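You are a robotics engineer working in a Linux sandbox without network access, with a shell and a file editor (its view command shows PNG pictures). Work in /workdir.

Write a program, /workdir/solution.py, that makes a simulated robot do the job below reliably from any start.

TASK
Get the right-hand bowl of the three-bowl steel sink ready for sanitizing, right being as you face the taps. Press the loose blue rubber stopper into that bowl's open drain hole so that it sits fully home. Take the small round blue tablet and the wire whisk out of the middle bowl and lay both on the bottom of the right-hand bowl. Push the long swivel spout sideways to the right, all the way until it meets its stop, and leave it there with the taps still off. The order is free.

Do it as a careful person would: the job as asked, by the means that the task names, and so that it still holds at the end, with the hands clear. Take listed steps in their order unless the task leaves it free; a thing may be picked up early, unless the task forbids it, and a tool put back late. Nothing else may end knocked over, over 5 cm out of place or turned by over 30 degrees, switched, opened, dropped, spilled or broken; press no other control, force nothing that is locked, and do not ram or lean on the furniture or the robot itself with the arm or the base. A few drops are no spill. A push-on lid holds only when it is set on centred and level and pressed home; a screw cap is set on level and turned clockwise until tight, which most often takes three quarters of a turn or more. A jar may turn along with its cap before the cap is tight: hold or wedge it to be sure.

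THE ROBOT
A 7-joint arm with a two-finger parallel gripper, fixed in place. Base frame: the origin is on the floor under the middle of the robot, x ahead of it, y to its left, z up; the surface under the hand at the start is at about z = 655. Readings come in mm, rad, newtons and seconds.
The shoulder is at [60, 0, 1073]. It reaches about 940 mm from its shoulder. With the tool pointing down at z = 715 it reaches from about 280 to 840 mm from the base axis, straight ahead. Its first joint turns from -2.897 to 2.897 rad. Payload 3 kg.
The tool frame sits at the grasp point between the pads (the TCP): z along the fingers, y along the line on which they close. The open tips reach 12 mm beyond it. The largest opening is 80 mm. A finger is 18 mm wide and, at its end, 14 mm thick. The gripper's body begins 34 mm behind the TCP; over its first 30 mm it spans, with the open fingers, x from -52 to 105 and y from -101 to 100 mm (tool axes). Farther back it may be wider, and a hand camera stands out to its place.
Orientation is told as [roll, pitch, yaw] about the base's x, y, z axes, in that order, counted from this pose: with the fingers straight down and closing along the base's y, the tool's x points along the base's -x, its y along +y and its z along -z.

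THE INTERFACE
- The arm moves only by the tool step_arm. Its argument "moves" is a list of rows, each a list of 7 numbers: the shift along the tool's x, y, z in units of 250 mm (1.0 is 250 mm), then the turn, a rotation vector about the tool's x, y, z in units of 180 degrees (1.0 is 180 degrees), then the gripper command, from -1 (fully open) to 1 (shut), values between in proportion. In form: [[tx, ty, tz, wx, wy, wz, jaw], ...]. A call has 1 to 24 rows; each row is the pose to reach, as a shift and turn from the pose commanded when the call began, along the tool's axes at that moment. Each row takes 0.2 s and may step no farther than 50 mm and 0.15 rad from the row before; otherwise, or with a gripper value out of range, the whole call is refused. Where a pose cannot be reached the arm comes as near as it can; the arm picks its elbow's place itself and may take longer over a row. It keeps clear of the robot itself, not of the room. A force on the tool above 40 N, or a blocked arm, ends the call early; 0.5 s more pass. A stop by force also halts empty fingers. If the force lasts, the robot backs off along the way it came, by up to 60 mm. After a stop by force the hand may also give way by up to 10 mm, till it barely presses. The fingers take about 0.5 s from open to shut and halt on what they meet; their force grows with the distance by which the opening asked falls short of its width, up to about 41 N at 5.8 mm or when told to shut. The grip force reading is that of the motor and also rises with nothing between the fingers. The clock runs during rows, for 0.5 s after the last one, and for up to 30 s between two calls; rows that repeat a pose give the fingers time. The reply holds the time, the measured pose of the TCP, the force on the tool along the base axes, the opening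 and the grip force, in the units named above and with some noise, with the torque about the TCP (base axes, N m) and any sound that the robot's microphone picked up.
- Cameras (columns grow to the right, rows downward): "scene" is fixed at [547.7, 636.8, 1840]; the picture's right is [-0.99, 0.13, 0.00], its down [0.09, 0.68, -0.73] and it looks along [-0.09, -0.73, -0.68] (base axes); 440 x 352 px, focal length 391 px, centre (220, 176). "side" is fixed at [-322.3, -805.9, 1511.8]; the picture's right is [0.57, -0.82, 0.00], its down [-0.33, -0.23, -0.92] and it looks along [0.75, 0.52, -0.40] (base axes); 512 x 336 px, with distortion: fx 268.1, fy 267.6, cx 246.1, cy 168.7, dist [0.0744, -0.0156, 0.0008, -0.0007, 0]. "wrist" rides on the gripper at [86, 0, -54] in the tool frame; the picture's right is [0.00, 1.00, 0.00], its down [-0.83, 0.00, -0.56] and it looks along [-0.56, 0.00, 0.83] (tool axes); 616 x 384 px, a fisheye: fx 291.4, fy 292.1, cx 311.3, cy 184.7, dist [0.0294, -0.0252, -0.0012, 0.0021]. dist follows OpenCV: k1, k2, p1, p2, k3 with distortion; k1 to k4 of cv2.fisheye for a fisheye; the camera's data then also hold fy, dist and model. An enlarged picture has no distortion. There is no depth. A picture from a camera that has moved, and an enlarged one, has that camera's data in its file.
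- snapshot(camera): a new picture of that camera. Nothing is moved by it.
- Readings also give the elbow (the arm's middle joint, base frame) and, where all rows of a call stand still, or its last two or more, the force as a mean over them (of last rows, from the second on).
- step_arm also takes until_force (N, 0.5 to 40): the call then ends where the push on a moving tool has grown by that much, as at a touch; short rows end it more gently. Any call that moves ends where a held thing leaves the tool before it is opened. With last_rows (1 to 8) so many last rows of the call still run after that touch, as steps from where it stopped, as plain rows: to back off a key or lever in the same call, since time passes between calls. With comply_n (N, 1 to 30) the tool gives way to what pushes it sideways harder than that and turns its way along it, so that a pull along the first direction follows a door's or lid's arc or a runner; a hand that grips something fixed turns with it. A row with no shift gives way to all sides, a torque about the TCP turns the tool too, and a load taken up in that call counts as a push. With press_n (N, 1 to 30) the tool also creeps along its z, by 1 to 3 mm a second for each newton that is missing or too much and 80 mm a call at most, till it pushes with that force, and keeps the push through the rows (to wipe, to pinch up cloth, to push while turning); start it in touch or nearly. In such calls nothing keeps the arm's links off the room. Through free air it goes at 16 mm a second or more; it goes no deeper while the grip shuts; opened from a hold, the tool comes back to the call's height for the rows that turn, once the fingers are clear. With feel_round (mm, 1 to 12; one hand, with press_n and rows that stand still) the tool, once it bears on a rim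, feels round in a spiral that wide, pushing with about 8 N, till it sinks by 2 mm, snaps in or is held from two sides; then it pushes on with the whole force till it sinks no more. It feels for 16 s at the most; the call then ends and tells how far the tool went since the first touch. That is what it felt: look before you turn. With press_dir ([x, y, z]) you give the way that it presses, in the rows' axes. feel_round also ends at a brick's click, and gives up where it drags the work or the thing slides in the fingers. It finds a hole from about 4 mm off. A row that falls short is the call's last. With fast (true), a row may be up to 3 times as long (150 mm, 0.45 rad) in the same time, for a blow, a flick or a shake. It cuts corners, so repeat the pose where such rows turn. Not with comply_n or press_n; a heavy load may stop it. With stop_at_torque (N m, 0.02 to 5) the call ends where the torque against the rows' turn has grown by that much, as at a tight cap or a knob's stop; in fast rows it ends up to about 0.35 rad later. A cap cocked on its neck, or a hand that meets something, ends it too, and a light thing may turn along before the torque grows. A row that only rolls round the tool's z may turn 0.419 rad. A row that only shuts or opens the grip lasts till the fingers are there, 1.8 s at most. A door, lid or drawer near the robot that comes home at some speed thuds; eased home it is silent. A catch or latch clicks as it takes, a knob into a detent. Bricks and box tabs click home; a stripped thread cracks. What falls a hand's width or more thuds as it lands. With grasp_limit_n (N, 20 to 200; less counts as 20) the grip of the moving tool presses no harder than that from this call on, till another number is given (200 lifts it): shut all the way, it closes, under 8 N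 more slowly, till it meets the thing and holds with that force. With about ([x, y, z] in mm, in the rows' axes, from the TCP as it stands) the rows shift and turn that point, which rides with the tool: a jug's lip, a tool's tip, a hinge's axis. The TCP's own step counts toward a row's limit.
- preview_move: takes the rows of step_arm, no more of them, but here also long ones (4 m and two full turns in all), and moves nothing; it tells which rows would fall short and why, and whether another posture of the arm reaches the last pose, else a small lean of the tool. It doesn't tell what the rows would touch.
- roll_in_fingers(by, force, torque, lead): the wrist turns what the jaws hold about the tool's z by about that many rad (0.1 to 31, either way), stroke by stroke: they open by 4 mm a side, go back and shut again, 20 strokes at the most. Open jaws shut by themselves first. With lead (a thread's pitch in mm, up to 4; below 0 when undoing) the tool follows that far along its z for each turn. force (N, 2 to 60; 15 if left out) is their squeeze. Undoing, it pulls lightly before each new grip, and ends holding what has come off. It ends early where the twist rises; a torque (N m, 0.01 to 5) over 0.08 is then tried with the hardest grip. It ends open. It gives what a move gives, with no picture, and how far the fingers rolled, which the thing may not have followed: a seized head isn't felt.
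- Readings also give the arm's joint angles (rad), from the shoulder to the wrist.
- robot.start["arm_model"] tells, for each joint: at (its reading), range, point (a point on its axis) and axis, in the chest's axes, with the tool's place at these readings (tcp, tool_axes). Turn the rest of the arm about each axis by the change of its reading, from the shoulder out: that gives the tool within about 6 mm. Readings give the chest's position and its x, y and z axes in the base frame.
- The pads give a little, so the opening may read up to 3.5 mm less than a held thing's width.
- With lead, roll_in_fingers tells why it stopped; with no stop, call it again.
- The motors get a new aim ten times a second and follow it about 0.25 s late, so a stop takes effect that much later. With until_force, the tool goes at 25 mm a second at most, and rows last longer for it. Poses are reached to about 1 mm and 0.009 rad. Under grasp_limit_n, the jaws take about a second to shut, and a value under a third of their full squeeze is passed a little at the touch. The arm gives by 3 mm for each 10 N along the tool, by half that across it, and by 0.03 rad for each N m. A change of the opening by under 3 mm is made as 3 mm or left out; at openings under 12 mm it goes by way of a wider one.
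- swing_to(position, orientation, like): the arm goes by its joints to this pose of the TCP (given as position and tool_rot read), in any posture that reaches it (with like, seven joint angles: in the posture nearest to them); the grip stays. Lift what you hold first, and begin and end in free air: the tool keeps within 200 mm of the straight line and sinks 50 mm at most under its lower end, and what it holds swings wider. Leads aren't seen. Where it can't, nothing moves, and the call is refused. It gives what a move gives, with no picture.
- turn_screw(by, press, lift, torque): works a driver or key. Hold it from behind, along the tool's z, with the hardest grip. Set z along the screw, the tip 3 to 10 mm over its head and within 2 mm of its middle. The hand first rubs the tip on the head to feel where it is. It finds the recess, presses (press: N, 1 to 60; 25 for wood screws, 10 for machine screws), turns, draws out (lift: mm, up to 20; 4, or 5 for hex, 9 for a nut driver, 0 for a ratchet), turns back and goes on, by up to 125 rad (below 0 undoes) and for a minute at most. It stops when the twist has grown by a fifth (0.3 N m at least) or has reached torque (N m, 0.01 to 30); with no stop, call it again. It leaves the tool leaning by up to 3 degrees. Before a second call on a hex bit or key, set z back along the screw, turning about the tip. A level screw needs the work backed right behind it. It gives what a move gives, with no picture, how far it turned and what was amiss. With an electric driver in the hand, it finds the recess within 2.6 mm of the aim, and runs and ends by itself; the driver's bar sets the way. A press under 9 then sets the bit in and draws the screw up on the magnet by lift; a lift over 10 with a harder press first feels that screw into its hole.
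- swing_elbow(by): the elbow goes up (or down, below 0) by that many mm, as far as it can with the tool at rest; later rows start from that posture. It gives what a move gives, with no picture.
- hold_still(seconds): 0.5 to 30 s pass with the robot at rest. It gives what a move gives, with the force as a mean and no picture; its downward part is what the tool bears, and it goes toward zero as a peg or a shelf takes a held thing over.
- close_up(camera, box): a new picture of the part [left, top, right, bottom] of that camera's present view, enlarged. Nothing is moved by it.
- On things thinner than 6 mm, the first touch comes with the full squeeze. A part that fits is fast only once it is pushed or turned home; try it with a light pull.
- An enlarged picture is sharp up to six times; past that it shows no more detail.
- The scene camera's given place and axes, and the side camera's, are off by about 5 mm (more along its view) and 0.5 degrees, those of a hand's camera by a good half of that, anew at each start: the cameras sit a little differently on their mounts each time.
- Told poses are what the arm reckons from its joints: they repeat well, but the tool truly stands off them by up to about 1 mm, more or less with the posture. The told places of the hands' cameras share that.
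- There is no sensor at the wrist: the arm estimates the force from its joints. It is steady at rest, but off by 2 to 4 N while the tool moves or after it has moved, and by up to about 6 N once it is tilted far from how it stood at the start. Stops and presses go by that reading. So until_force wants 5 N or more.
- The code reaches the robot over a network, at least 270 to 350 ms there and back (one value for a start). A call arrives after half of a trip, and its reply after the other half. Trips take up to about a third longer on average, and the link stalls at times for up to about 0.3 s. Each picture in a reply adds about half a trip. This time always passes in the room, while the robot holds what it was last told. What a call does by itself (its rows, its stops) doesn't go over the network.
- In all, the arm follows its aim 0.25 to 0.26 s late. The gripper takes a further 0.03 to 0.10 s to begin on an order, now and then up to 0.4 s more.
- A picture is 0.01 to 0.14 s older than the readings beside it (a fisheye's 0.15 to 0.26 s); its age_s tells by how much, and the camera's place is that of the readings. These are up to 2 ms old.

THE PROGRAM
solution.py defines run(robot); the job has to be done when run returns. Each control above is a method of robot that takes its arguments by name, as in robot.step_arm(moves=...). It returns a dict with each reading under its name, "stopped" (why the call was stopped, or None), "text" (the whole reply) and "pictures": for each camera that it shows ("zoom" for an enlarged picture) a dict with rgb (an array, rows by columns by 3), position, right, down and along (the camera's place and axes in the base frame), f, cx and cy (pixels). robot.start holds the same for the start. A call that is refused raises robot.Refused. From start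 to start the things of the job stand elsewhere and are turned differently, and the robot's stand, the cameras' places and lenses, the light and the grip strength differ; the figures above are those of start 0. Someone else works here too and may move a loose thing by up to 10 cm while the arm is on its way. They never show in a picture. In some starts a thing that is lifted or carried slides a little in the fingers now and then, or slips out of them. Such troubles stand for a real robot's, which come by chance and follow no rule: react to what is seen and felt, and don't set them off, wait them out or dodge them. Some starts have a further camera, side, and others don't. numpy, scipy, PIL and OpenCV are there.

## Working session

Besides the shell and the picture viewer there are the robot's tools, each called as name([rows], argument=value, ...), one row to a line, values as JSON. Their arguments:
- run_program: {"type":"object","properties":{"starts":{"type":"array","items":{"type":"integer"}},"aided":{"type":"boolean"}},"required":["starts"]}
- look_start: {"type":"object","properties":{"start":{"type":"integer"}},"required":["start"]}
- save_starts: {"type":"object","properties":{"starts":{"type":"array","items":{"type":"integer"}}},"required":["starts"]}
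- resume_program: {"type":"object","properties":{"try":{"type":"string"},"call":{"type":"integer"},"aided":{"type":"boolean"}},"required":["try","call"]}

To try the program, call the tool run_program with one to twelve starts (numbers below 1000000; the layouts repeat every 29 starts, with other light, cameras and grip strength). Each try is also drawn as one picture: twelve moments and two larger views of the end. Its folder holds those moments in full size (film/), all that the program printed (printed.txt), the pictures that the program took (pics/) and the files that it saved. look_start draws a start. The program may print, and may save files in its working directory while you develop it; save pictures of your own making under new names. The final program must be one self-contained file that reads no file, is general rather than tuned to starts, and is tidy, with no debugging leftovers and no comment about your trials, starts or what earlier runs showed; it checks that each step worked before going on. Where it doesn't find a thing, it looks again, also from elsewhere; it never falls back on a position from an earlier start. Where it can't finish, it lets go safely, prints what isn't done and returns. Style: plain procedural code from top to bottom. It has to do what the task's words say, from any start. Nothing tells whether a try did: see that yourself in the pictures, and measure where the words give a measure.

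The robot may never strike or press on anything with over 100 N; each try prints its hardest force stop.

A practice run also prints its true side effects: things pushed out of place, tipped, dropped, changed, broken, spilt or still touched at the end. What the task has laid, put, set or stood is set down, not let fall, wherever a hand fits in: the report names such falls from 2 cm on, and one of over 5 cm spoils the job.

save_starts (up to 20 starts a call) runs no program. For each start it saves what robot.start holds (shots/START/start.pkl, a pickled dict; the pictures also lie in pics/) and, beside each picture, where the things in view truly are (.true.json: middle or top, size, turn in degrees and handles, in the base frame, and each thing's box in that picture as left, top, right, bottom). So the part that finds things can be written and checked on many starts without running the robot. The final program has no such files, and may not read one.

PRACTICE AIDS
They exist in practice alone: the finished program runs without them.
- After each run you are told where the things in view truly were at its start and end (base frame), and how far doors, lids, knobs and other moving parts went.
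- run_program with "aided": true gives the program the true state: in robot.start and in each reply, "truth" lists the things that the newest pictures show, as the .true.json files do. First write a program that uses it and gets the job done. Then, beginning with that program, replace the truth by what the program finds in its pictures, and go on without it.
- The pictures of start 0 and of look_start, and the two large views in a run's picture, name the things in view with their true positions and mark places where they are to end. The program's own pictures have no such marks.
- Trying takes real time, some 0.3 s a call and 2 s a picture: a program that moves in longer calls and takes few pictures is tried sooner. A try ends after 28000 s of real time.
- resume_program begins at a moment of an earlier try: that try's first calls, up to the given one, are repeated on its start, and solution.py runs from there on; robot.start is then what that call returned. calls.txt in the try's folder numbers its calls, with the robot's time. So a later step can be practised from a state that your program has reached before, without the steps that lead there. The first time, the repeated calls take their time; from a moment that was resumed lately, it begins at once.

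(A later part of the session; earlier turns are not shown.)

run_program(starts=[43,44,45,46,47,48,49,52,53,54,55,57], aided=true)

```text
start 43: the program ran to its end; ended at 364 s after 139 calls; force stops 0; side effects: none; picture: runs/014_start43/film.png
truly, at the start (base frame, mm): sink stopper middle [389.0, -679.0, 681.0], turned -116.0 degrees; sanitize sink drain top [506.0, -512.0, 639.0], turned -90.0 degrees; sanitizer tablet middle [346.0, -91.0, 660.0], turned -21.0 degrees; sanitize sink top [506.0, -512.0, 655.0], turned -90.0 degrees; whisk middle [552.0, 78.0, 682.0], turned 172.0 degrees; sink spout middle [622.0, 62.0, 1142.0], turned to -45.0 degrees (shut -52.0, open 52.0)
truly, at the end (base frame, mm): sink stopper middle [507.0, -514.0, 665.0], turned -110.0 degrees; sanitize sink drain top [506.0, -512.0, 639.0], turned -90.0 degrees; sanitizer tablet middle [413.0, -567.0, 660.0], turned -82.0 degrees; sanitize sink top [506.0, -512.0, 655.0], turned -90.0 degrees; whisk middle [596.0, -476.0, 682.0], turned 112.0 degrees; sink spout middle [629.0, -193.0, 1142.0], turned to 52.0 degrees (shut -52.0, open 52.0); presoak button middle [641.0, -788.0, 1218.0], slid to -0.0 (shut 0.0, open 4.0); cold tap middle [738.0, -183.0, 1057.0], turned to 0.0 degrees (shut 0.0, open 90.0)
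truly, parts that move: sink spout turns from -52 (shut) to 52 (open) degrees: -45 at the start, -45 to 52 on the way, 52 at the end; cold tap turns from 0 (shut) to 90 (open) degrees: 0 at the start, 0 to 0 on the way, 0 at the end; hot tap turns from 0 (shut) to 90 (open) degrees: 0 at the start, 0 to 0 on the way, 0 at the end; presoak button slides from 0 (shut) to 4 (open) mm: -0 at the start, -0 to -0 on the way, -0 at the end; pot soap knob turns from 0 (shut) to 90 (open) degrees: 0 at the start, 0 to 0 on the way, 0 at the end
Setback: the fingers missed the plug (opening 0 mm)
All done.

start 44: the program ran to its end; ended at 324 s after 127 calls; force stops 0; side effects: none; picture: runs/014_start44/film.png
truly, at the start (base frame, mm): sink stopper middle [379.0, -593.0, 681.0], turned 102.0 degrees; sanitize sink drain top [506.0, -512.0, 639.0], turned -90.0 degrees; sanitizer tablet middle [359.0, -150.0, 660.0], turned -5.0 degrees; sanitize sink top [506.0, -512.0, 655.0], turned -90.0 degrees; whisk middle [650.0, -102.0, 682.0], turned -104.0 degrees; sink spout middle [622.0, 62.0, 1142.0], turned to -45.0 degrees (shut -52.0, open 52.0)
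truly, at the end (base frame, mm): sink stopper middle [506.0, -514.0, 665.0], turned 103.0 degrees; sanitize sink drain top [506.0, -512.0, 639.0], turned -90.0 degrees; sanitizer tablet middle [393.0, -552.0, 660.0], turned -63.0 degrees; sanitize sink top [506.0, -512.0, 655.0], turned -90.0 degrees; whisk middle [528.0, -591.0, 678.0], turned -138.0 degrees; sink spout middle [629.0, -193.0, 1142.0], turned to 52.0 degrees (shut -52.0, open 52.0)
truly, parts that move: sink spout turns from -52 (shut) to 52 (open) degrees: -45 at the start, -45 to 52 on the way, 52 at the end; cold tap turns from 0 (shut) to 90 (open) degrees: 0 at the start, 0 to 0 on the way, 0 at the end; hot tap turns from 0 (shut) to 90 (open) degrees: 0 at the start, 0 to 0 on the way, 0 at the end; presoak button slides from 0 (shut) to 4 (open) mm: -0 at the start, -0 to -0 on the way, -0 at the end; pot soap knob turns from 0 (shut) to 90 (open) degrees: 0 at the start, 0 to 0 on the way, 0 at the end
All done.

start 45: the program ran to its end; ended at 351 s after 133 calls; force stops 0; side effects: none; picture: runs/014_start45/film.png
truly, at the start (base frame, mm): sink stopper middle [795.0, -27.0, 681.0], turned 62.0 degrees; sanitize sink drain top [720.0, 66.0, 639.0], turned -45.0 degrees; sanitizer tablet middle [419.0, 231.0, 660.0], turned 96.0 degrees; sanitize sink top [720.0, 66.0, 655.0], turned -45.0 degrees; whisk middle [540.0, 449.0, 682.0], turned -26.0 degrees; sink spout middle [396.0, 554.0, 1142.0], turned to -45.0 degrees (shut -52.0, open 52.0)
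truly, at the end (base frame, mm): sink stopper middle [721.0, 66.0, 665.0], turned 62.0 degrees; sanitize sink drain top [720.0, 66.0, 639.0], turned -45.0 degrees; sanitize sink top [720.0, 66.0, 655.0], turned -45.0 degrees; whisk middle [723.0, 154.0, 672.0], turned 157.0 degrees; sink spout middle [581.0, 379.0, 1142.0], turned to 52.0 degrees (shut -52.0, open 52.0); presoak button middle [1011.0, -33.0, 1218.0], slid to -0.0 (shut 0.0, open 4.0); cold tap middle [651.0, 463.0, 1057.0], turned to 0.0 degrees (shut 0.0, open 90.0)
truly, parts that move: sink spout turns from -52 (shut) to 52 (open) degrees: -45 at the start, -45 to 52 on the way, 52 at the end; cold tap turns from 0 (shut) to 90 (open) degrees: 0 at the start, 0 to 0 on the way, 0 at the end; hot tap turns from 0 (shut) to 90 (open) degrees: 0 at the start, 0 to 0 on the way, 0 at the end; presoak button slides from 0 (shut) to 4 (open) mm: -0 at the start, -0 to -0 on the way, -0 at the end; pot soap knob turns from 0 (shut) to 90 (open) degrees: 0 at the start, 0 to 0 on the way, 0 at the end
Setback: the fingers missed the tablet (opening 0 mm)
Setback: no room for the hand there
Setback: no room for the hand there
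Setback: no room for the hand there
Setback: no room for the hand there
Setback: no room for the hand there
Setback: no room for the hand there
Setback: stopped on the way up (stopped in row 6: the held thing left the tool; the commanded pose is now the 
Setback: no clear way above the sink
Setback: no room for the hand there
Setback: no room for the hand there
Setback: no room for the hand there
Not done: the tablet in the right-hand bowl

start 46: the program ran to its end; ended at 295 s after 115 calls; force stops 0; side effects: none; picture: runs/014_start46/film.png
truly, at the start (base frame, mm): sink stopper middle [395.0, -410.0, 681.0], turned 173.0 degrees; sanitize sink drain top [506.0, -462.0, 639.0], turned -90.0 degrees; sanitizer tablet middle [447.0, -83.0, 660.0], turned -33.0 degrees; sanitize sink top [506.0, -462.0, 655.0], turned -90.0 degrees; whisk middle [625.0, -3.0, 682.0], turned 86.0 degrees; sink spout middle [622.0, 111.0, 1142.0], turned to -45.0 degrees (shut -52.0, open 52.0)
truly, at the end (base frame, mm): sink stopper middle [506.0, -463.0, 665.0], turned 173.0 degrees; sanitize sink drain top [506.0, -462.0, 639.0], turned -90.0 degrees; sanitizer tablet middle [403.0, -506.0, 660.0], turned -44.0 degrees; sanitize sink top [506.0, -462.0, 655.0], turned -90.0 degrees; whisk middle [597.0, -480.0, 682.0], turned 80.0 degrees; sink spout middle [629.0, -143.0, 1142.0], turned to 52.0 degrees (shut -52.0, open 52.0)
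truly, parts that move: sink spout turns from -52 (shut) to 52 (open) degrees: -45 at the start, -45 to 52 on the way, 52 at the end; cold tap turns from 0 (shut) to 90 (open) degrees: 0 at the start, 0 to 0 on the way, 0 at the end; hot tap turns from 0 (shut) to 90 (open) degrees: 0 at the start, 0 to 0 on the way, 0 at the end; presoak button slides from 0 (shut) to 4 (open) mm: -0 at the start, -0 to -0 on the way, -0 at the end; pot soap knob turns from 0 (shut) to 90 (open) degrees: 0 at the start, 0 to 0 on the way, 0 at the end
All done.

start 47: the program ran to its end; ended at 346 s after 127 calls; force stops 0; side effects: none; picture: runs/014_start47/film.png
truly, at the start (base frame, mm): sink stopper middle [693.0, -498.0, 681.0], turned 3.0 degrees; sanitize sink drain top [506.0, -512.0, 639.0], turned -90.0 degrees; sanitizer tablet middle [555.0, -223.0, 660.0], turned -162.0 degrees; sanitize sink top [506.0, -512.0, 655.0], turned -90.0 degrees; whisk middle [669.0, 20.0, 682.0], turned 89.0 degrees; sink spout middle [622.0, 61.0, 1142.0], turned to -45.0 degrees (shut -52.0, open 52.0)
truly, at the end (base frame, mm): sink stopper middle [506.0, -511.0, 665.0], turned 3.0 degrees; sanitize sink drain top [506.0, -512.0, 639.0], turned -90.0 degrees; sanitizer tablet middle [607.0, -456.0, 660.0], turned 0.0 degrees; sanitize sink top [506.0, -512.0, 655.0], turned -90.0 degrees; whisk middle [414.0, -507.0, 682.0], turned 77.0 degrees; sink spout middle [629.0, -193.0, 1142.0], turned to 52.0 degrees (shut -52.0, open 52.0); cold tap middle [738.0, -183.0, 1057.0], turned to 0.0 degrees (shut 0.0, open 90.0)
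truly, parts that move: sink spout turns from -52 (shut) to 52 (open) degrees: -45 at the start, -45 to 52 on the way, 52 at the end; cold tap turns from 0 (shut) to 90 (open) degrees: 0 at the start, 0 to 0 on the way, 0 at the end; hot tap turns from 0 (shut) to 90 (open) degrees: 0 at the start, 0 to 0 on the way, 0 at the end; presoak button slides from 0 (shut) to 4 (open) mm: -0 at the start, -0 to -0 on the way, -0 at the end; pot soap knob turns from 0 (shut) to 90 (open) degrees: 0 at the start, 0 to 0 on the way, 0 at the end
All done.

start 48: the program ran to its end; ended at 319 s after 118 calls; force stops 0; side effects: none; picture: runs/014_start48/film.png
truly, at the start (base frame, mm): sink stopper middle [311.0, -416.0, 681.0], turned 147.0 degrees; sanitize sink drain top [506.0, -512.0, 639.0], turned -90.0 degrees; sanitizer tablet middle [417.0, -204.0, 660.0], turned 57.0 degrees; sanitize sink top [506.0, -512.0, 655.0], turned -90.0 degrees; whisk middle [584.0, 24.0, 682.0], turned -90.0 degrees; sink spout middle [622.0, 61.0, 1142.0], turned to -45.0 degrees (shut -52.0, open 52.0)
truly, at the end (base frame, mm): sink stopper middle [509.0, -512.0, 665.0], turned 67.0 degrees; sanitize sink drain top [506.0, -512.0, 639.0], turned -90.0 degrees; sanitizer tablet middle [426.0, -584.0, 660.0], turned 150.0 degrees; sanitize sink top [506.0, -512.0, 655.0], turned -90.0 degrees; whisk middle [589.0, -483.0, 682.0], turned 115.0 degrees; sink spout middle [629.0, -193.0, 1142.0], turned to 52.0 degrees (shut -52.0, open 52.0)
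truly, parts that move: sink spout turns from -52 (shut) to 52 (open) degrees: -45 at the start, -45 to 52 on the way, 52 at the end; cold tap turns from 0 (shut) to 90 (open) degrees: 0 at the start, 0 to 0 on the way, 0 at the end; hot tap turns from 0 (shut) to 90 (open) degrees: 0 at the start, 0 to 0 on the way, 0 at the end; presoak button slides from 0 (shut) to 4 (open) mm: -0 at the start, -0 to -0 on the way, -0 at the end; pot soap knob turns from 0 (shut) to 90 (open) degrees: 0 at the start, 0 to 0 on the way, 0 at the end
All done.

start 49: the program ran to its end; ended at 337 s after 128 calls; force stops 0; side effects: none; picture: runs/014_start49/film.png
truly, at the start (base frame, mm): sink stopper middle [738.0, 339.0, 681.0], turned 29.0 degrees; sanitize sink drain top [720.0, 137.0, 639.0], turned -45.0 degrees; sanitizer tablet middle [461.0, 294.0, 660.0], turned 127.0 degrees; sanitize sink top [720.0, 137.0, 655.0], turned -45.0 degrees; whisk middle [308.0, 551.0, 682.0], turned -137.0 degrees; sink spout middle [396.0, 625.0, 1142.0], turned to -45.0 degrees (shut -52.0, open 52.0)
truly, at the end (base frame, mm): sink stopper middle [719.0, 137.0, 665.0], turned 29.0 degrees; sanitize sink drain top [720.0, 137.0, 639.0], turned -45.0 degrees; sanitizer tablet middle [614.0, 95.0, 660.0], turned -26.0 degrees; sanitize sink top [720.0, 137.0, 655.0], turned -45.0 degrees; whisk middle [790.0, 81.0, 680.0], turned 28.0 degrees; sink spout middle [581.0, 450.0, 1142.0], turned to 52.0 degrees (shut -52.0, open 52.0); presoak button middle [1011.0, 38.0, 1218.0], slid to -0.0 (shut 0.0, open 4.0)
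truly, parts that move: sink spout turns from -52 (shut) to 52 (open) degrees: -45 at the start, -45 to 52 on the way, 52 at the end; cold tap turns from 0 (shut) to 90 (open) degrees: 0 at the start, 0 to 0 on the way, 0 at the end; hot tap turns from 0 (shut) to 90 (open) degrees: 0 at the start, 0 to 0 on the way, 0 at the end; presoak button slides from 0 (shut) to 4 (open) mm: -0 at the start, -0 to -0 on the way, -0 at the end; pot soap knob turns from 0 (shut) to 90 (open) degrees: 0 at the start, 0 to 0 on the way, 0 at the end
All done.

start 52: the program ran to its end; ended at 344 s after 129 calls; force stops 0; side effects: none; picture: runs/014_start52/film.png
truly, at the start (base frame, mm): sink stopper middle [614.0, -545.0, 681.0], turned -78.0 degrees; sanitize sink drain top [556.0, -462.0, 639.0], turned -90.0 degrees; sanitizer tablet middle [426.0, 60.0, 660.0], turned 106.0 degrees; sanitize sink top [556.0, -462.0, 655.0], turned -90.0 degrees; whisk middle [610.0, 139.0, 682.0], turned -170.0 degrees; sink spout middle [672.0, 111.0, 1142.0], turned to -45.0 degrees (shut -52.0, open 52.0)
truly, at the end (base frame, mm): sink stopper middle [556.0, -463.0, 665.0], turned -78.0 degrees; sanitize sink drain top [556.0, -462.0, 639.0], turned -90.0 degrees; sanitizer tablet middle [472.0, -534.0, 660.0], turned -20.0 degrees; sanitize sink top [556.0, -462.0, 655.0], turned -90.0 degrees; whisk middle [634.0, -522.0, 680.0], turned -130.0 degrees; sink spout middle [679.0, -143.0, 1142.0], turned to 52.0 degrees (shut -52.0, open 52.0); presoak button middle [691.0, -738.0, 1218.0], slid to -0.0 (shut 0.0, open 4.0)
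truly, parts that move: sink spout turns from -52 (shut) to 52 (open) degrees: -45 at the start, -45 to 52 on the way, 52 at the end; cold tap turns from 0 (shut) to 90 (open) degrees: 0 at the start, 0 to 0 on the way, 0 at the end; hot tap turns from 0 (shut) to 90 (open) degrees: 0 at the start, 0 to 0 on the way, 0 at the end; presoak button slides from 0 (shut) to 4 (open) mm: -0 at the start, -0 to -0 on the way, -0 at the end; pot soap knob turns from 0 (shut) to 90 (open) degrees: 0 at the start, 0 to 0 on the way, 0 at the end
All done.

start 53: the program ran to its end; ended at 342 s after 133 calls; force stops 0; side effects: none; picture: runs/014_start53/film.png
truly, at the start (base frame, mm): sink stopper middle [686.0, -332.0, 681.0], turned 91.0 degrees; sanitize sink drain top [506.0, -412.0, 639.0], turned -90.0 degrees; sanitizer tablet middle [459.0, -48.0, 660.0], turned -33.0 degrees; sanitize sink top [506.0, -412.0, 655.0], turned -90.0 degrees; whisk middle [686.0, 51.0, 682.0], turned 111.0 degrees; sink spout middle [622.0, 162.0, 1142.0], turned to -45.0 degrees (shut -52.0, open 52.0)
truly, at the end (base frame, mm): sink stopper middle [506.0, -411.0, 665.0], turned 91.0 degrees; sanitize sink drain top [506.0, -412.0, 639.0], turned -90.0 degrees; sanitizer tablet middle [606.0, -458.0, 660.0], turned -35.0 degrees; sanitize sink top [506.0, -412.0, 655.0], turned -90.0 degrees; whisk middle [413.0, -437.0, 681.0], turned -61.0 degrees; sink spout middle [629.0, -93.0, 1142.0], turned to 52.0 degrees (shut -52.0, open 52.0); cold tap middle [738.0, -83.0, 1057.0], turned to 0.0 degrees (shut 0.0, open 90.0)
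truly, parts that move: sink spout turns from -52 (shut) to 52 (open) degrees: -45 at the start, -45 to 52 on the way, 52 at the end; cold tap turns from 0 (shut) to 90 (open) degrees: 0 at the start, 0 to 0 on the way, 0 at the end; hot tap turns from 0 (shut) to 90 (open) degrees: 0 at the start, 0 to 0 on the way, 0 at the end; presoak button slides from 0 (shut) to 4 (open) mm: -0 at the start, -0 to -0 on the way, -0 at the end; pot soap knob turns from 0 (shut) to 90 (open) degrees: 0 at the start, 0 to 0 on the way, 0 at the end
All done.

start 54: the program ran to its end; ended at 366 s after 139 calls; force stops 0; side effects: none; picture: runs/014_start54/film.png
truly, at the start (base frame, mm): sink stopper middle [574.0, -676.0, 681.0], turned 1.0 degrees; sanitize sink drain top [506.0, -512.0, 639.0], turned -90.0 degrees; sanitizer tablet middle [398.0, -128.0, 660.0], turned -160.0 degrees; sanitize sink top [506.0, -512.0, 655.0], turned -90.0 degrees; whisk middle [584.0, 25.0, 682.0], turned -90.0 degrees; sink spout middle [622.0, 62.0, 1142.0], turned to -45.0 degrees (shut -52.0, open 52.0)
truly, at the end (base frame, mm): sink stopper middle [507.0, -510.0, 665.0], turned 78.0 degrees; sanitize sink drain top [506.0, -512.0, 639.0], turned -90.0 degrees; sanitizer tablet middle [419.0, -578.0, 660.0], turned 113.0 degrees; sanitize sink top [506.0, -512.0, 655.0], turned -90.0 degrees; whisk middle [588.0, -571.0, 682.0], turned -129.0 degrees; sink spout middle [629.0, -193.0, 1142.0], turned to 52.0 degrees (shut -52.0, open 52.0)
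truly, parts that move: sink spout turns from -52 (shut) to 52 (open) degrees: -45 at the start, -45 to 52 on the way, 52 at the end; cold tap turns from 0 (shut) to 90 (open) degrees: 0 at the start, 0 to 0 on the way, 0 at the end; hot tap turns from 0 (shut) to 90 (open) degrees: 0 at the start, 0 to 0 on the way, 0 at the end; pot soap knob turns from 0 (shut) to 90 (open) degrees: 0 at the start, 0 to 0 on the way, 0 at the end; presoak button slides from 0 (shut) to 4 (open) mm: -0 at the start, -0 to -0 on the way, -0 at the end
Setback: the fingers missed the plug (opening 0 mm)
Setback: the tablet has moved
All done.

start 55: the program ran to its end; ended at 301 s after 114 calls; force stops 0; side effects: none; picture: runs/014_start55/film.png
truly, at the start (base frame, mm): sink stopper middle [684.0, 223.0, 681.0], turned -135.0 degrees; sanitize sink drain top [791.0, 208.0, 639.0], turned -45.0 degrees; sanitizer tablet middle [381.0, 484.0, 660.0], turned 79.0 degrees; sanitize sink top [791.0, 208.0, 655.0], turned -45.0 degrees; whisk middle [466.0, 642.0, 682.0], turned -45.0 degrees; sink spout middle [467.0, 695.0, 1142.0], turned to -45.0 degrees (shut -52.0, open 52.0)
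truly, at the end (base frame, mm): sink stopper middle [791.0, 207.0, 665.0], turned -158.0 degrees; sanitize sink drain top [791.0, 208.0, 639.0], turned -45.0 degrees; sanitizer tablet middle [775.0, 100.0, 660.0], turned 117.0 degrees; sanitize sink top [791.0, 208.0, 655.0], turned -45.0 degrees; whisk middle [696.0, 174.0, 682.0], turned 106.0 degrees; sink spout middle [652.0, 521.0, 1142.0], turned to 52.0 degrees (shut -52.0, open 52.0)
truly, parts that move: sink spout turns from -52 (shut) to 52 (open) degrees: -45 at the start, -45 to 52 on the way, 52 at the end; cold tap turns from 0 (shut) to 90 (open) degrees: 0 at the start, 0 to 0 on the way, 0 at the end; hot tap turns from 0 (shut) to 90 (open) degrees: 0 at the start, 0 to 0 on the way, 0 at the end; pot soap knob turns from 0 (shut) to 90 (open) degrees: 0 at the start, 0 to 0 on the way, 0 at the end; presoak button slides from 0 (shut) to 4 (open) mm: -0 at the start, -0 to -0 on the way, -0 at the end
All done.

start 57: the program ran to its end; ended at 365 s after 144 calls; force stops 0; side effects: none; picture: runs/014_start57/film.png
truly, at the start (base frame, mm): sink stopper middle [19.0, -773.0, 681.0], turned 0.0 degrees; sanitize sink drain top [137.0, -720.0, 639.0], turned -135.0 degrees; sanitizer tablet middle [347.0, -346.0, 660.0], turned -51.0 degrees; sanitize sink top [137.0, -720.0, 655.0], turned -135.0 degrees; whisk middle [538.0, -460.0, 682.0], turned -133.0 degrees; sink spout middle [625.0, -396.0, 1142.0], turned to -45.0 degrees (shut -52.0, open 52.0)
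truly, at the end (base frame, mm): sink stopper middle [136.0, -720.0, 665.0], turned 83.0 degrees; sanitize sink drain top [137.0, -720.0, 639.0], turned -135.0 degrees; sanitizer tablet middle [26.0, -719.0, 660.0], turned -157.0 degrees; sanitize sink top [137.0, -720.0, 655.0], turned -135.0 degrees; whisk middle [95.0, -624.0, 676.0], turned 23.0 degrees; sink spout middle [450.0, -581.0, 1142.0], turned to 52.0 degrees (shut -52.0, open 52.0); cold tap middle [534.0, -651.0, 1057.0], turned to 0.0 degrees (shut 0.0, open 90.0); presoak button middle [38.0, -1011.0, 1218.0], slid to -0.0 (shut 0.0, open 4.0)
truly, parts that move: sink spout turns from -52 (shut) to 52 (open) degrees: -45 at the start, -45 to 52 on the way, 52 at the end; cold tap turns from 0 (shut) to 90 (open) degrees: 0 at the start, 0 to 0 on the way, 0 at the end; hot tap turns from 0 (shut) to 90 (open) degrees: 0 at the start, 0 to 0 on the way, 0 at the end; presoak button slides from 0 (shut) to 4 (open) mm: -0 at the start, -0 to -0 on the way, -0 at the end; pot soap knob turns from 0 (shut) to 90 (open) degrees: 0 at the start, 0 to 0 on the way, 0 at the end
Setback: the fingers missed the plug (opening 0 mm)
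Setback: stopped on the way up (stopped in row 6: the held thing left the tool; the commanded pose is now the 
All done.
```

```bash
cd /workdir; grep -v "fit \|swing \|find plug\|find whisk" runs/014_start45/log.txt | cut -c1-200 | sed -n 12,75p; for s in 43 54 57; do echo == $s; grep -B4 -A4 "^Setback: the" runs/014_start$s/log.txt | cut -c1-170; done
```

```text
    find tablet 0.97 seen (array([-98., 329.]), 0) true (array([-97., 330.]), 660, 0) ('err', array([-0.6, -0.1]), 0.0)
    way [-1.63  0.  ] room 33.8 36.0
    find tablet 0.97 seen (array([-97., 329.]), 0) true (array([-97., 330.]), 660, 0) ('err', array([ 0.3, -0.3]), 0.0)
  take FAILED Setback('the fingers missed the tablet (opening 0 mm)') [-96.8 328.6 668. ] t 137.5
Setback: the fingers missed the tablet (opening 0 mm)
  back_out [] ->  t 145.1 [ -88.3  367.4 1028.8] 43.9
    find tablet 0.98 seen (array([-174.,  272.]), 0) true (array([-176.,  271.]), 660, 0) ('err', array([1.9, 1.3]), 0.0)
    way [-1.2  -0.01] room -27.3 -15.6
    way [1.01 0.8 ] room -8.3 8.1
  drag_tablet FAILED Setback('no room for the hand there') [ -29.9  409.9 1066.5] t 149.2
Setback: no room for the hand there
  back_out [] ->  t 149.2 [ -29.9  409.9 1066.5] 79.9
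    way [-2.03 -0.18] room -20.8 -9.4
    way [1.01 0.8 ] room -8.5 9.2
  drag_tablet FAILED Setback('no room for the hand there') [ -29.9  409.9 1066.5] t 149.2
Setback: no room for the hand there
  back_out [] ->  t 149.2 [ -29.9  409.9 1066.5] 79.9
    way [-2.09 -0.57] room -12.2 -10.2
    way [1.   0.79] room -7.1 8.7
  drag_tablet FAILED Setback('no room for the hand there') [ -29.9  409.9 1066.5] t 149.2
Setback: no room for the hand there
  back_out [] ->  t 149.2 [ -29.9  409.9 1066.5] 79.9
    way [-2.08 -0.53] room -12.8 -2.4
    way [1.02 0.8 ] room -5.0 9.1
  drag_tablet FAILED Setback('no room for the hand there') [ -29.9  409.9 1066.5] t 149.2
Setback: no room for the hand there
  back_out [] ->  t 149.2 [ -29.9  409.9 1066.5] 79.9
    way [1.09 0.14] room -23.1 -23.1
    way [1.  0.8] room -6.3 6.3
  drag_tablet FAILED Setback('no room for the hand there') [ -29.9  409.9 1066.5] t 149.2
Setback: no room for the hand there
  back_out [] ->  t 149.2 [ -29.9  409.9 1066.5] 79.9
    way [-2.1  -0.54] room -13.2 -9.0
    way [0.98 0.8 ] room -8.2 4.9
  drag_tablet FAILED Setback('no room for the hand there') [ -29.9  409.9 1066.5] t 149.2
Setback: no room for the hand there
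  back_out [] ->  t 149.2 [ -29.9  409.9 1066.5] 79.9
    way [  0.63   0.01  -0.   -62.81] room 29.3 41.5
  take ['whisk'] ->  t 179.9 [117.7 459.8 673.4] 19.5
    way [-97.27 -54.46  -3.5 ] room 31.6 45.4
      ! step_arm 183.3 stopped in row 6: the held thing left the tool; the commanded pose is now the measured one [479.7, 474.8, 743.3] [-0.2, -3.3, -0.9] 0.0 []
  carry_over FAILED Setback('stopped on the way up (stopped in row 6: the held thing left the tool; the commanded pose is now the measured one)') [117.6 459.4 743.3] t 183.3
Setback: stopped on the way up (stopped in row 6: the held thing left the tool; the commanded pose is now the measured one)
  back_out [] ->  t 190.9 [ -69.3  421.4 1011.6] 43.9
    find tablet 0.98 seen (array([-174.,  271.]), 0) true (array([-176.,  271.]), 660, 0) ('err', array([2.2, 0.5]), 0.0)
    way [ -0.36  -0.02  -0.   -72.89] room 29.9 38.8
  take ['whisk'] ->  t 216.4 [121.8 489.1 673.5] 19.1
    way [109.42 -14.78  -3.18] room 32.6 35.3
  carry_over ['whisk'] ->  t 243.9 [108.7 -14.9 673.5] 44.2
    push (array([ -4.  ,  -0.  , 265.03,   0.23]), 27.89815790599758)
      ! step_arm 296.7 stopped in row 10: the force on the tool changed by as much as was asked; the commanded po [569.9, 283.2, 1184.4] [-6.4, -2.4, -0.5] 0.0 []
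      ! step_arm 298.8 stopped in row 7: the force on the tool changed by as much as was asked; the commanded pos [569.9, 283.2, 1184.4] [-7.3, -5.0, 1.2] 0.0 []
  push_spout [] ->  t 301.2 [  36.8  271.5 1242.7] 0.0
    spout -49.5 [0.74 0.25] [-50.1]
  locate_spout [] -> True t 310.0 [ -28.5  449.4 1400. ] 79.9
Setback: no clear way above the sink
  back_out [] ->  t 319.2 [  18.8   -1.9 1079. ] 79.9
    find tablet 0.98 seen (array([-174.,  271.]), 0) true (array([-176.,  271.]), 660, 0) ('err', array([2.3, 0.1]), 0.0)
    way [-1.97 -0.08] room -24.6 -21.1
    way [1.02 0.8 ] room -6.1 7.0
  drag_tablet FAILED Setback('no room for the hand there') [ -34.5  513.1 1076.3] t 333.5
Setback: no room for the hand there
  back_out [] ->  t 333.5 [ -34.5  513.1 1076.3] 79.9
    way [-1.99 -0.13] room -23.0 -12.2
== 43
    way [-1.8 -0.5] room 30.0 36.7
    find plug 0.77 seen (array([-116., -168.]), 0) true (array([-117., -167.]), 681, 0) ('err', array([ 1.5, -1. ]), 0.0)
  take FAILED Setback('the fingers missed the plug (opening 0 mm)') [-115.  -166.6  704. ] t 76.7
  place_plug FAILED Setback('the fingers missed the plug (opening 0 mm)') [-115.  -166.6  704. ] t 76.7
Setback: the fingers missed the plug (opening 0 mm)
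  back_out [] ->  t 84.4 [ -99.   -98.4 1027. ] 55.4
    find plug 0.88 seen (array([ -41., -129.]), 0) true (array([ -43., -129.]), 681, 0) ('err', array([2. , 0.5]), 0.0)
    way [-1.56  0.  ] room 37.9 37.9
    find plug 0.79 seen (array([ -42., -129.]), 0) true (array([ -43., -129.]), 681, 0) ('err', array([1.5, 0. ]), 0.0)
== 54
    way [-1.21 -0.57] room 30.5 35.9
    find plug 0.68 seen (array([  69., -165.]), 0) true (array([  68., -165.]), 681, 0) ('err', array([1.7, 0.3]), 0.0)
  take FAILED Setback('the fingers missed the plug (opening 0 mm)') [  68.  -162.8  703.5] t 74.4
  place_plug FAILED Setback('the fingers missed the plug (opening 0 mm)') [  68.  -162.8  703.5] t 74.4
Setback: the fingers missed the plug (opening 0 mm)
  back_out [] ->  t 82.2 [  19.8  -95.5 1025.7] 56.0
    find plug 0.89 seen (array([ -16., -152.]), 0) true (array([ -18., -155.]), 681, 0) ('err', array([2., 3.]), 0.0)
    way [-1.57 -0.27] room 30.3 38.8
    find plug 0.78 seen (array([ -16., -155.]), 0) true (array([ -18., -155.]), 681, 0) ('err', array([2.4, 0.7]), 0.0)
--
    find tablet 0.99 seen (array([-108.,  386.]), 0) true (array([-110.,  382.]), 660, 0) ('err', array([1.7, 3. ]), 0.0)
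    way [ 2.27 -0.  ] room 30.5 38.6
    find tablet 0.97 seen (array([-108.,  382.]), 0) true (array([-110.,  382.]), 660, 0) ('err', array([ 1.9, -0.3]), 0.0)
  take FAILED Setback('the tablet has moved') [-108.6  385.4  737.4] t 173.3
Setback: the tablet has moved
  back_out [] ->  t 179.1 [-108.8  385.4 1000.3] 43.8
    find whisk [0.29 1.   0.58] seen (array([ 75., 536.]), 271) true (array([ 76., 536.]), 682, 0) ('err', array([-0.7,  0.4]), 0.5)
    find tablet 0.98 seen (array([-108.,  384.]), 0) true (array([-110.,  382.]), 660, 0) ('err', array([2.2, 1.8]), 0.0)
    way [-1.24  0.  ] room 30.2 38.2
== 57
    way [-1.44 -0.  ] room 30.8 44.2
    find plug 0.81 seen (array([ -45., -121.]), 0) true (array([ -44., -119.]), 681, 0) ('err', array([-1. , -1.6]), 0.0)
  take FAILED Setback('the fingers missed the plug (opening 0 mm)') [ -44.8 -121.1  704.5] t 75.9
  place_plug FAILED Setback('the fingers missed the plug (opening 0 mm)') [ -44.8 -121.1  704.5] t 75.9
Setback: the fingers missed the plug (opening 0 mm)
  back_out [] ->  t 83.0 [ -44.9 -122.4 1000. ] 55.9
    find plug 0.86 seen (array([-112., -166.]), 0) true (array([-110., -165.]), 681, 0) ('err', array([-2.1, -1.4]), 0.0)
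    way [-1.7  -0.49] room 29.3 36.0
    find plug 0.79 seen (array([-112., -167.]), 0) true (array([-110., -165.]), 681, 0) ('err', array([-1.4, -1.9]), 0.0)
```

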